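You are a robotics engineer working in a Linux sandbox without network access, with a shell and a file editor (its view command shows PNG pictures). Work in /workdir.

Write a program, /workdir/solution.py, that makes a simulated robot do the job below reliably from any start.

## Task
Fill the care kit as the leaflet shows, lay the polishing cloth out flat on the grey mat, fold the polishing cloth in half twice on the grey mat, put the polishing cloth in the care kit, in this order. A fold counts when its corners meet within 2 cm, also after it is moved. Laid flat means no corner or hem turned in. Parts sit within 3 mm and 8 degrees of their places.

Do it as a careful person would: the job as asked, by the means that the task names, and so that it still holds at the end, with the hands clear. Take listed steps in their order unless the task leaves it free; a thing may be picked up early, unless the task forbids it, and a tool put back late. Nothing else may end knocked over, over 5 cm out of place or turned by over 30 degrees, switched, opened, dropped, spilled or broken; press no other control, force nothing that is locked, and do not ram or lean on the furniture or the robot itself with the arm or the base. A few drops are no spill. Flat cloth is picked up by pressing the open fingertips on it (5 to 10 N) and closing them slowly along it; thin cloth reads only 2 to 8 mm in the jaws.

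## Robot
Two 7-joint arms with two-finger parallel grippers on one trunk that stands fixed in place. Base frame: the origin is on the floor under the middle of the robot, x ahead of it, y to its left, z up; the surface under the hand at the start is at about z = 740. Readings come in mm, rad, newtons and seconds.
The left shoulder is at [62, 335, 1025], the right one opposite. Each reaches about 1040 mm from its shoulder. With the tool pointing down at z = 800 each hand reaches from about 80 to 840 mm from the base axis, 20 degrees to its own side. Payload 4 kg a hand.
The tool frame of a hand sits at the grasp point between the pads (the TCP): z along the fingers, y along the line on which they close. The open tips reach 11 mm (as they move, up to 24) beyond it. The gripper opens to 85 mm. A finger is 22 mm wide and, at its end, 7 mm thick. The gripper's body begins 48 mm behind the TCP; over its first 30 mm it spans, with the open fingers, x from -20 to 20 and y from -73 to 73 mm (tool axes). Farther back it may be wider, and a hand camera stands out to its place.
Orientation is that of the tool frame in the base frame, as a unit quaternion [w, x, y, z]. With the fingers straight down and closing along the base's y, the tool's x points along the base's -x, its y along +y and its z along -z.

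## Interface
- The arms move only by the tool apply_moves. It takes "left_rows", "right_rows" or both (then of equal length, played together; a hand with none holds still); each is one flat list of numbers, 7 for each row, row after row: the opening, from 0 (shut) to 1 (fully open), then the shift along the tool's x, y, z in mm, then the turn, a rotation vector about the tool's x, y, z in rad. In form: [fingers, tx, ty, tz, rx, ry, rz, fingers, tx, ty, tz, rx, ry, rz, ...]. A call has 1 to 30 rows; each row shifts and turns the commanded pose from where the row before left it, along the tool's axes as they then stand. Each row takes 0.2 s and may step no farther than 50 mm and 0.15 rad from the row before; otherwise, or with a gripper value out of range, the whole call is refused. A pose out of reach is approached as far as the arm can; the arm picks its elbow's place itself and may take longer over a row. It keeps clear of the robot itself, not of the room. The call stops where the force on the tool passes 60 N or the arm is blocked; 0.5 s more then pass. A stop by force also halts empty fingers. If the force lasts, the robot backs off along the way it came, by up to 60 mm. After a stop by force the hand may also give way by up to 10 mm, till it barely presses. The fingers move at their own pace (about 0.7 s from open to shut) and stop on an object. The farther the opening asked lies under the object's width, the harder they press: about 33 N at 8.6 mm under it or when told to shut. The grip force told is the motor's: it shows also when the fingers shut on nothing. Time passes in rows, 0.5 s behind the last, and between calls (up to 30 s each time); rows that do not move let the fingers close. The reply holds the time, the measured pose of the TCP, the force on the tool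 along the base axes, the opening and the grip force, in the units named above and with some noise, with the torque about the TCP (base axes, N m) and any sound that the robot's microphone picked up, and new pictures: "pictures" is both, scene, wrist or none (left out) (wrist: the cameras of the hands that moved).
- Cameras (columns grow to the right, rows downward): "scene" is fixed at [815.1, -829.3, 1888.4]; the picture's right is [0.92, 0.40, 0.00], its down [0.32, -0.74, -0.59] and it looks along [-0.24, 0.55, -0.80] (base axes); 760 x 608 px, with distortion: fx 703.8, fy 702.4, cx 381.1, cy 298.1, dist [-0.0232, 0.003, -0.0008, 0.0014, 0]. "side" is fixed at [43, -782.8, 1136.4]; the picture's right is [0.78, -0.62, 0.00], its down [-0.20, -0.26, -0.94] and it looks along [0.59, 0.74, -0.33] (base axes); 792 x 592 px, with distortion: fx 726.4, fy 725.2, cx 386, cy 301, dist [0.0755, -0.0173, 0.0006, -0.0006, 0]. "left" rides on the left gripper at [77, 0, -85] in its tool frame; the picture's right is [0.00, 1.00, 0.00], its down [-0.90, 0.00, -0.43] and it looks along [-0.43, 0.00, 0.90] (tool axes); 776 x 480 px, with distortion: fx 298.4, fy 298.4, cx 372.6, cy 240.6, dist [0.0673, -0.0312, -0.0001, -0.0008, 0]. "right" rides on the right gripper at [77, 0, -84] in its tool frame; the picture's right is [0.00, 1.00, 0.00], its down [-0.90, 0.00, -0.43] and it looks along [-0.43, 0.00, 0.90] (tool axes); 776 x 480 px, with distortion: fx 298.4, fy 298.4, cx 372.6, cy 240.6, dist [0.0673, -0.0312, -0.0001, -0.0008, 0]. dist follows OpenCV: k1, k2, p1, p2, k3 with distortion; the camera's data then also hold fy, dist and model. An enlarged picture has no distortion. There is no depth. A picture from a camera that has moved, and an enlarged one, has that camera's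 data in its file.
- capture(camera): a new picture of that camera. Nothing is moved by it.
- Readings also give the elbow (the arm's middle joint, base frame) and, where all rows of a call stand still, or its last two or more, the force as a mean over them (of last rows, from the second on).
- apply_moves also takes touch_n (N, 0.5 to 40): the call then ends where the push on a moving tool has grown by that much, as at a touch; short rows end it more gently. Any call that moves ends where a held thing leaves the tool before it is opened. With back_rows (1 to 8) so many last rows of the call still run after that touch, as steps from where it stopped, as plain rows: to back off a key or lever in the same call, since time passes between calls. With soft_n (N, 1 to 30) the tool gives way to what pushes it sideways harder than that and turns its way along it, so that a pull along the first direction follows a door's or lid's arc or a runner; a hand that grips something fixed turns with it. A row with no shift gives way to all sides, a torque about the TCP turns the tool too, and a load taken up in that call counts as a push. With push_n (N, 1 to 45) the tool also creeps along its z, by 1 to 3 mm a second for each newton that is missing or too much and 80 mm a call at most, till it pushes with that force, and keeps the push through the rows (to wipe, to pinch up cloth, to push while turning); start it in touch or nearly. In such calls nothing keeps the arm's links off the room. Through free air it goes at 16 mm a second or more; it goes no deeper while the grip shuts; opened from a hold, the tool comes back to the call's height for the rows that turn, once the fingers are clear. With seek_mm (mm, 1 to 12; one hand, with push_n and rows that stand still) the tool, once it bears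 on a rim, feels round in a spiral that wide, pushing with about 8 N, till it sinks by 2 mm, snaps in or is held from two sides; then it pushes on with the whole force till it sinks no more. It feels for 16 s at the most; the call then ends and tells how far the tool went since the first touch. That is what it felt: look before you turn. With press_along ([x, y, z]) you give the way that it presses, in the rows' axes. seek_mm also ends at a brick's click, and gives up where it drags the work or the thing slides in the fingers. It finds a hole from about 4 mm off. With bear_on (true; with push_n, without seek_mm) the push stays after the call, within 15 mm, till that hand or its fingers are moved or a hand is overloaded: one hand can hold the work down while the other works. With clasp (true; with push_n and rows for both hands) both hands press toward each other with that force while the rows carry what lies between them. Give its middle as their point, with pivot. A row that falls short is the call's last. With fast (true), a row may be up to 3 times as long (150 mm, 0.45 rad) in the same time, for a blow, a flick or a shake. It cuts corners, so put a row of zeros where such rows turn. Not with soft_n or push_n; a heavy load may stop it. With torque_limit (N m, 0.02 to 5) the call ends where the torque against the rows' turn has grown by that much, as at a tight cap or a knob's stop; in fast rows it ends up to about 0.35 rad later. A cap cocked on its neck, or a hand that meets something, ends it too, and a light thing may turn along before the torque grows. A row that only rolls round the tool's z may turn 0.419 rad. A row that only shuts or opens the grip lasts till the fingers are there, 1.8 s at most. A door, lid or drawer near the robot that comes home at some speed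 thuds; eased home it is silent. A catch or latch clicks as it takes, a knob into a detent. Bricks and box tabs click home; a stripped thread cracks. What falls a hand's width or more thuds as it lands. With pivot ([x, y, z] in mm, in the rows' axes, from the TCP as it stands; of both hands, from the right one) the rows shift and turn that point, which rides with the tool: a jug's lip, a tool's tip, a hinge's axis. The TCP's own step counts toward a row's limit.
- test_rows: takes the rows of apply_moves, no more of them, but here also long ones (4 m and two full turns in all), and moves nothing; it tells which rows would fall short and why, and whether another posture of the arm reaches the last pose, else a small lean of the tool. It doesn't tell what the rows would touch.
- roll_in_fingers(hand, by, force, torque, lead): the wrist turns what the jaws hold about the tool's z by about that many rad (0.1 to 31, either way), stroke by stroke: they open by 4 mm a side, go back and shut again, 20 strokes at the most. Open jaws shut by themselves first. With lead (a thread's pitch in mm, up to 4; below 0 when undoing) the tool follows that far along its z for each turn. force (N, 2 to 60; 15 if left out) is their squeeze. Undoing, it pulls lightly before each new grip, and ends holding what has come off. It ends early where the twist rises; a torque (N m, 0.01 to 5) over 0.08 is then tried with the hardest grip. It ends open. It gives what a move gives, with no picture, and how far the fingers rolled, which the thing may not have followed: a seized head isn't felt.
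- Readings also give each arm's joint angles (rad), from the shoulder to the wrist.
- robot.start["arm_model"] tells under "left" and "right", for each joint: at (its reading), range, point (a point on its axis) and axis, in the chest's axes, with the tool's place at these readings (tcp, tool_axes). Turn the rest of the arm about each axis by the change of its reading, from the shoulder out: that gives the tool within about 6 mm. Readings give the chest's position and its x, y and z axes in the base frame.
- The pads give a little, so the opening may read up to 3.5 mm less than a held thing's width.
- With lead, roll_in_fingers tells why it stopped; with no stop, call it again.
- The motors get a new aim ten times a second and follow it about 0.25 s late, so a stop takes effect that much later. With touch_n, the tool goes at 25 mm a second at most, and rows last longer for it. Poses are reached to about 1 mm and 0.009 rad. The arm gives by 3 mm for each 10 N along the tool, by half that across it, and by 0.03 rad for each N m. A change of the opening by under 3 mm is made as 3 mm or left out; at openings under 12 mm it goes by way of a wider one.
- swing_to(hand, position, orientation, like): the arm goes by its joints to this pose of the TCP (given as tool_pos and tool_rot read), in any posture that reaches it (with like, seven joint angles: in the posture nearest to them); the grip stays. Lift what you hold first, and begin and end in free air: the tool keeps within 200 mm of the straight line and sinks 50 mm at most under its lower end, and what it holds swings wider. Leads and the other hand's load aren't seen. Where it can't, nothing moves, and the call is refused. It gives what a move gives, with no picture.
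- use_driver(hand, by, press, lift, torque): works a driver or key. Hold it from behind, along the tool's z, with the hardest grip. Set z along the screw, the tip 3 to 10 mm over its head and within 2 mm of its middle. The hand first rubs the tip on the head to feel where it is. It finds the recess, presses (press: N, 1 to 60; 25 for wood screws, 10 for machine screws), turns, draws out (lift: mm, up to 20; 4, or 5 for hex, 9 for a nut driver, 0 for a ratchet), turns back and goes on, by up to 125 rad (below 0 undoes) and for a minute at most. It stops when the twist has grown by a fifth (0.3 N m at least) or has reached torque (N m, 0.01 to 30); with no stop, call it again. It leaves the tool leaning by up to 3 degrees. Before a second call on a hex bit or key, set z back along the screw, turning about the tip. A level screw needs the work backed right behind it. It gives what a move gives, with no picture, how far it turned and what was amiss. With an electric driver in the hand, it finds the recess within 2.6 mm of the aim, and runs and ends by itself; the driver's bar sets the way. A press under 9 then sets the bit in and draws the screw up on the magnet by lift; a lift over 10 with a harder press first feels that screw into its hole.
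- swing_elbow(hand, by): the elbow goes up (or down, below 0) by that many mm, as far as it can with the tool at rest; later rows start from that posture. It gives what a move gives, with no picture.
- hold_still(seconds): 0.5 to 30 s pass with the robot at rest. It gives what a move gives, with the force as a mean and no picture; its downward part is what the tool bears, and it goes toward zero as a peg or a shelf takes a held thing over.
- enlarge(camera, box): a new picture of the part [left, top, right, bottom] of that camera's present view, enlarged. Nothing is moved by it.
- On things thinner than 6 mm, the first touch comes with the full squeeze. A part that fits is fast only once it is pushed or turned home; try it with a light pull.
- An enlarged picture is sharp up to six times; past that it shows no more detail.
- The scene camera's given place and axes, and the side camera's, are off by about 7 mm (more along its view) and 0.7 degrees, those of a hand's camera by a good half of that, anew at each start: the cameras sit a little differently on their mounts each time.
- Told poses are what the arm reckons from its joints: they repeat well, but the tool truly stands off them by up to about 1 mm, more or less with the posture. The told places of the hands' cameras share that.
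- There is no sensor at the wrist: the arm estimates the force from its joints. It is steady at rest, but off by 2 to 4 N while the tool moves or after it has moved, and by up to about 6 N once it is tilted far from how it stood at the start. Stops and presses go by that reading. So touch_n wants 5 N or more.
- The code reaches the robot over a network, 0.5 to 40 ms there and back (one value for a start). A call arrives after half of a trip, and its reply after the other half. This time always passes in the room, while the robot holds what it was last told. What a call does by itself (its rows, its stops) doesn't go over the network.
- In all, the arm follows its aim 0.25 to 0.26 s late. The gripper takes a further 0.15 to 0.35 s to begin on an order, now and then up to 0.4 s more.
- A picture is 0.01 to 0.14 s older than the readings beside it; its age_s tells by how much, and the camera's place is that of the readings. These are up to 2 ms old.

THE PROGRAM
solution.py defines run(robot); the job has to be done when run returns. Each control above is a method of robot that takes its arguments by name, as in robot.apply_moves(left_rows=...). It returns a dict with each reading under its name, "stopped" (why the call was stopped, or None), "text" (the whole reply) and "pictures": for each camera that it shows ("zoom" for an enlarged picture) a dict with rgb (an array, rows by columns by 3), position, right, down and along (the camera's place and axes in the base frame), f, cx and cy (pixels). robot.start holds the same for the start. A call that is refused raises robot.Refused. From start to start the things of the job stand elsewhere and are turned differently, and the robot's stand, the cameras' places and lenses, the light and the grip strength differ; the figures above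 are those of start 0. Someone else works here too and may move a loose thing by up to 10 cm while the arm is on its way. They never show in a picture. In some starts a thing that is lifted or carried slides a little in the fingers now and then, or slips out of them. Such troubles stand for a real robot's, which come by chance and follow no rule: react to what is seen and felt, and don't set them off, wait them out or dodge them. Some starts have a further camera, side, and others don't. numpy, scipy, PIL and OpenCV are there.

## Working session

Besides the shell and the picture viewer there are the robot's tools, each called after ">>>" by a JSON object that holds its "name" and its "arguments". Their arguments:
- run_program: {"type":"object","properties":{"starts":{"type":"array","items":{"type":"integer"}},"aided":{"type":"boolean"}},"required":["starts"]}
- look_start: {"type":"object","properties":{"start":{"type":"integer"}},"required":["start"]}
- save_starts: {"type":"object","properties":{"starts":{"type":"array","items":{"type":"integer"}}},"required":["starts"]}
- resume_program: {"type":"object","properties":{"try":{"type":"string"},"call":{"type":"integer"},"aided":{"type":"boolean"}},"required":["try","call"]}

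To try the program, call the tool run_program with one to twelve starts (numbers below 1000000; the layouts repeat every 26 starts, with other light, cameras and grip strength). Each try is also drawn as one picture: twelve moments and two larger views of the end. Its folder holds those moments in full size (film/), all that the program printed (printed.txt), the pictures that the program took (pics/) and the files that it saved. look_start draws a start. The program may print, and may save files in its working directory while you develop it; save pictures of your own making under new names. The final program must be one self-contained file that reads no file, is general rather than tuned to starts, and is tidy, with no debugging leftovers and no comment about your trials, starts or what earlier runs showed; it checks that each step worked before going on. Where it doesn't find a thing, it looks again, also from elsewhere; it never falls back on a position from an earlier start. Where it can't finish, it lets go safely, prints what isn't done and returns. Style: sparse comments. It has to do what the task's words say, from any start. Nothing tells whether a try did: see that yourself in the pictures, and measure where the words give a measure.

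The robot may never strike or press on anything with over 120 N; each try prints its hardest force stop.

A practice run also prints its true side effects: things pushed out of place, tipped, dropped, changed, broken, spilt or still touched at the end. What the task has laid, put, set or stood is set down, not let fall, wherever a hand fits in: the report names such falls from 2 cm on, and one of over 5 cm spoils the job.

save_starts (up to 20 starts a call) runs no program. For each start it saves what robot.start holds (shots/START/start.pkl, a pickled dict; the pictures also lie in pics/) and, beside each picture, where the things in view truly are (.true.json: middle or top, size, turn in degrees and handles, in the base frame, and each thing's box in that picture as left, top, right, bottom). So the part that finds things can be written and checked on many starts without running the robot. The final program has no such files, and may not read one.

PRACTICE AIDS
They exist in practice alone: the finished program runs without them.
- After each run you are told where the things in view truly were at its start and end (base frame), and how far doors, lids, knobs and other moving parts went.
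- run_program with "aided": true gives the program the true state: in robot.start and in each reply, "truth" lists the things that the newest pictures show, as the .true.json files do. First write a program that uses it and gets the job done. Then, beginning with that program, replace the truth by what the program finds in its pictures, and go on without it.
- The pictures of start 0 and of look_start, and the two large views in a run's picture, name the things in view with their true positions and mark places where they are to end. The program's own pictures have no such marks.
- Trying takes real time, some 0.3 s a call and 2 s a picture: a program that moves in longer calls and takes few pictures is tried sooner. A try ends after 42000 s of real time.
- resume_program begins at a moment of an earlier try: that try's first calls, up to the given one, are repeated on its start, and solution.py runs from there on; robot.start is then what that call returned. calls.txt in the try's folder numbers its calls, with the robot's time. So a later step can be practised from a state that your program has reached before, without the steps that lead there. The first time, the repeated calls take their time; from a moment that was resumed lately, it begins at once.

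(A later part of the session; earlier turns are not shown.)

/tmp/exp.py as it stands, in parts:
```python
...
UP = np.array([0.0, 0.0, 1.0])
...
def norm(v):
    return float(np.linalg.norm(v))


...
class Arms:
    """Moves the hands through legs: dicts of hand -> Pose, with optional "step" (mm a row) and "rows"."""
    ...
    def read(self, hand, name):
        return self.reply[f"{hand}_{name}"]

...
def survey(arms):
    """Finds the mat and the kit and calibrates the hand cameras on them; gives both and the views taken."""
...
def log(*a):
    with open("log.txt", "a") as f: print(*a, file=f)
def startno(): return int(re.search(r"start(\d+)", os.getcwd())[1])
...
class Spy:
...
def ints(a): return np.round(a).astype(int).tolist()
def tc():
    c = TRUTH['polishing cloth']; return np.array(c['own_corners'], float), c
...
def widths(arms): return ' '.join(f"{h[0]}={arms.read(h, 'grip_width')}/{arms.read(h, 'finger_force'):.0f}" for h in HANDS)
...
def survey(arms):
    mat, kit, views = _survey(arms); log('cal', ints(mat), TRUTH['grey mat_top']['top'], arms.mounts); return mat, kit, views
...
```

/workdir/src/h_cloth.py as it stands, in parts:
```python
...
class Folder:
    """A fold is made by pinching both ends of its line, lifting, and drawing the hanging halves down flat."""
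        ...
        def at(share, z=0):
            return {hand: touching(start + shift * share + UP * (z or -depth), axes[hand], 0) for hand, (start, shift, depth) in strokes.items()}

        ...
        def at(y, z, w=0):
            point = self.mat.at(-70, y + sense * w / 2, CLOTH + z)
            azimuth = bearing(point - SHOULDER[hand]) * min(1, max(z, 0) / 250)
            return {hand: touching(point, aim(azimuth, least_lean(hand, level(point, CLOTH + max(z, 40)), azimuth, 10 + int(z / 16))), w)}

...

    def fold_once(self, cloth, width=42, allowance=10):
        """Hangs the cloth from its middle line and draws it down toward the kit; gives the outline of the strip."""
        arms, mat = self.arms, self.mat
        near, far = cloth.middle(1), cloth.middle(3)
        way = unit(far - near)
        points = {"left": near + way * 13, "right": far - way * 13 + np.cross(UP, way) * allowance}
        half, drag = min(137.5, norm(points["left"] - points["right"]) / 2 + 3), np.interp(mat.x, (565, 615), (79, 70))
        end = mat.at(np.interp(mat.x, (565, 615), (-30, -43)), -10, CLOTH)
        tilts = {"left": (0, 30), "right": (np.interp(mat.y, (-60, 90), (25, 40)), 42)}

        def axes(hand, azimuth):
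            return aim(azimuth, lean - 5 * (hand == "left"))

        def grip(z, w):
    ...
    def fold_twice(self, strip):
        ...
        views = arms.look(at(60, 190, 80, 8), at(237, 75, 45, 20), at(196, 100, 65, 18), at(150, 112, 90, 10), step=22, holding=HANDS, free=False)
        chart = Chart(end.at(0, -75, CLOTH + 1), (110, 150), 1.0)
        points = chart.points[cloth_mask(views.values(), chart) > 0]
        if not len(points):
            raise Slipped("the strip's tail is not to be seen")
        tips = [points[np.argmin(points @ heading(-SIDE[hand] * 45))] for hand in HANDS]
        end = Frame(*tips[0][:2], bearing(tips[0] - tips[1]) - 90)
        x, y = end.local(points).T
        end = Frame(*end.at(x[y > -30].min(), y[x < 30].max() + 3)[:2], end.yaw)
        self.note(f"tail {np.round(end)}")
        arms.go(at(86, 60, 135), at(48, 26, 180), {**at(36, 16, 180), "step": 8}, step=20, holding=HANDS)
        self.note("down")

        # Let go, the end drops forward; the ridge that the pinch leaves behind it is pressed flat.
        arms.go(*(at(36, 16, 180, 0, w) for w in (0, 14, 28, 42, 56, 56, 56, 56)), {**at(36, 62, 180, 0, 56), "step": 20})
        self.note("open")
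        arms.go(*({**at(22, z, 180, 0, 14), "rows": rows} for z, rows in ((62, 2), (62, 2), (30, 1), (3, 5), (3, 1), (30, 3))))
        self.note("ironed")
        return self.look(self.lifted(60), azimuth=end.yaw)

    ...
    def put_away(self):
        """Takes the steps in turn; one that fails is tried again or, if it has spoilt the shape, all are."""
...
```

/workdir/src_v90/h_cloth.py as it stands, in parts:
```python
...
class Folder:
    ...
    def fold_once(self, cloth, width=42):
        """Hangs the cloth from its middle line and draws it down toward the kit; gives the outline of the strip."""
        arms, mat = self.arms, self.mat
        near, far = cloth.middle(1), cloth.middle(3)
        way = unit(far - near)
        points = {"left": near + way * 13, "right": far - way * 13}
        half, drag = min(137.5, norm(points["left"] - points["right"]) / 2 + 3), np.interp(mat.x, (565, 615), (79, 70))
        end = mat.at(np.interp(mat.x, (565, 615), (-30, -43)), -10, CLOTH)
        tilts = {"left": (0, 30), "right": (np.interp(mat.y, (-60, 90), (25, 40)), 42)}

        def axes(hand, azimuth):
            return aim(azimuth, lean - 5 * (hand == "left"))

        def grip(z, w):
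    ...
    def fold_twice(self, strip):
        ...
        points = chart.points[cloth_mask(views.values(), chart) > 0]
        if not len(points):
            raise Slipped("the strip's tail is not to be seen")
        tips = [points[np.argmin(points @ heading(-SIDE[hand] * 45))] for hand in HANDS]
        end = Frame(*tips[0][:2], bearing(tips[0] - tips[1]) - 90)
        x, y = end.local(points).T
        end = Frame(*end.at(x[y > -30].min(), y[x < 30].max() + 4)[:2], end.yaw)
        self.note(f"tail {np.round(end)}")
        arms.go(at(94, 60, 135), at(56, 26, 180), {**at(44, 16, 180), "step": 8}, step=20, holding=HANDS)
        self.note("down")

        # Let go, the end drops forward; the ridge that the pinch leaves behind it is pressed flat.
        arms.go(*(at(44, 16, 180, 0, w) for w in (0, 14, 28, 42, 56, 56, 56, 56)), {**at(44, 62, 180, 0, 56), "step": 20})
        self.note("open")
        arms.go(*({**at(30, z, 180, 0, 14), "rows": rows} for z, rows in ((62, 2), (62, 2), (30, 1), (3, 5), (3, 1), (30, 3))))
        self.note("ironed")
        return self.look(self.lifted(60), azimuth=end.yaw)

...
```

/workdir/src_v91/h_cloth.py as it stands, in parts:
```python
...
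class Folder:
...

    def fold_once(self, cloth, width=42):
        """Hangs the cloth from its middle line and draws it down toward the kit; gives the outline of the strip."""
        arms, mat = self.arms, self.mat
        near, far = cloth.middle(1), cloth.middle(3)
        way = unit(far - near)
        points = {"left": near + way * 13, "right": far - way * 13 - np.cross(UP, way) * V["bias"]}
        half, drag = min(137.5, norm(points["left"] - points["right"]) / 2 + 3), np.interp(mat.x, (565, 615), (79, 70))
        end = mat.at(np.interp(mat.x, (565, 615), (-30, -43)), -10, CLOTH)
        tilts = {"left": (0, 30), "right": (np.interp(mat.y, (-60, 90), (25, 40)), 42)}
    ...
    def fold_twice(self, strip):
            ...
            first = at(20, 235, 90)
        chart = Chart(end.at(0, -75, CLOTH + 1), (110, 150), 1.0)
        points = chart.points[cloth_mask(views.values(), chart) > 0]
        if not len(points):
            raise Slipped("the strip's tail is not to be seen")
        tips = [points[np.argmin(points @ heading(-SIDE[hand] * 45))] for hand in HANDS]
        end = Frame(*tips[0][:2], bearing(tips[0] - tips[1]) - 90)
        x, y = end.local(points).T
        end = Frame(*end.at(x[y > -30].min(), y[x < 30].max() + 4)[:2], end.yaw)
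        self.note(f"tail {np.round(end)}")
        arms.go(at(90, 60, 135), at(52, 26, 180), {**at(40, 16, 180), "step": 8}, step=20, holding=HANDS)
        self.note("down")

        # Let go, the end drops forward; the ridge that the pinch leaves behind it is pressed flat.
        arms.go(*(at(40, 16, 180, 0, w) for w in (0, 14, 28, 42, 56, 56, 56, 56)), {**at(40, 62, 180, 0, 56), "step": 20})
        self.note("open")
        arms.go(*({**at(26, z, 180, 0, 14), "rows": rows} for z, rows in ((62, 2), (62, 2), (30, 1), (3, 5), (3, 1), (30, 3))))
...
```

```bash
cd /workdir && cp dev/final_090.py solution.py && cp -r src src_v91 && cp src_v90/* src/ && python - <<'E'
def sub(p,*pairs):
    s=open(p).read()
    for a,b in pairs:
        assert s.count(a)==1,(p,a,s.count(a)); s=s.replace(a,b)
    open(p,'w').write(s)
sub('src/h_cloth.py',
 ('def fold_once(self, cloth, width=42):','def fold_once(self, cloth, width=42, allowance=10):'),
 ('"right": far - way * 13}','"right": far - way * 13 + np.cross(UP, way) * allowance}'),
 ('y[x < 30].max() + 4)','y[x < 30].max() + 3)'),
 ('at(94, 60, 135), at(56, 26, 180), {**at(44, 16, 180), "step": 8}','at(86, 60, 135), at(48, 26, 180), {**at(36, 16, 180), "step": 8}'),
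 ('at(44, 16, 180, 0, w)','at(36, 16, 180, 0, w)'),('at(44, 62, 180, 0, 56)','at(36, 62, 180, 0, 56)'),('at(30, z, 180, 0, 14)','at(22, z, 180, 0, 14)'))
E
cat > dev/w9.py <<'E'
class Enough(Exception): pass
def note(self, tag):
    if tag[:4] in ('hung', 'tail', 'bare', 'iron'):
        C = tc()[0]; log('   ', tag[:4], widths(self.arms), 'S', ints(C[3] - C[2]), 'U', ints(C[0] - C[2]), ints(C[1] - C[2]), 'max', round(max(norm(a - b) for a in C for b in C)) if tag[0] == 'i' else '')
    if tag == 'ironed': raise Enough()
Folder.note = note
_once = Folder.fold_once
Folder.fold_once = lambda self, cloth: _once(self, cloth, allowance=(8, 11)[startno() % 2])
def run(robot):
    log('allowance', (8, 11)[startno() % 2])
    robot = Spy(robot); arms = Arms(robot); mat, kit, views = survey(arms); f = Folder(arms, mat, kit)
    check = Arms.check_time
    Arms.check_time = lambda self, d: check(self, (45, 80, 104, 0)[f.stage])
    try: f.put_away()
    except (Trouble, Enough) as e: log('END', repr(e), arms.reply['t'])
    raise Enough("experiment only, not the whole job")
E
cat src/[a-i]_*.py dev/spy.py dev/wc.py dev/w0.py dev/w9.py > /tmp/exp.py; python dev/undef.py /tmp/exp.py | grep -v "CELL\|HALF\|CORNER_"; python -c "import ast;ast.parse(open('/tmp/exp.py').read())"; grep -h "fold_once\|fold_twice" runs/091_*/log.txt | tr '\n' ' '
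```

```text
[20] t=68.2 fold_once [26] t=87.8 fold_twice [20] t=63.8 fold_once [26] t=85.4 fold_twice [22] t=77.0 fold_once [28] t=102.4 fold_twice [20] t=64.4 fold_once [26] t=84.0 fold_twice [20] t=64.1 fold_once [26] t=83.6 fold_twice [19] t=68.3 fold_once [25] t=92.0 fold_twice [21] t=72.9 fold_once [27] t=95.6 fold_twice [20] t=68.2 fold_once [26] t=92.0 fold_twice [19] t=63.7 fold_once [25] t=91.7 fold_twice [19] t=67.9 fold_once [25] t=87.3 fold_twice [21] t=75.3 fold_once 
```

```bash
cd /workdir && cmp solution.py dev/final_090.py && echo same && python3 -m py_compile solution.py && echo compiles && wc -l solution.py
```

```text
same
compiles
1564 solution.py
```

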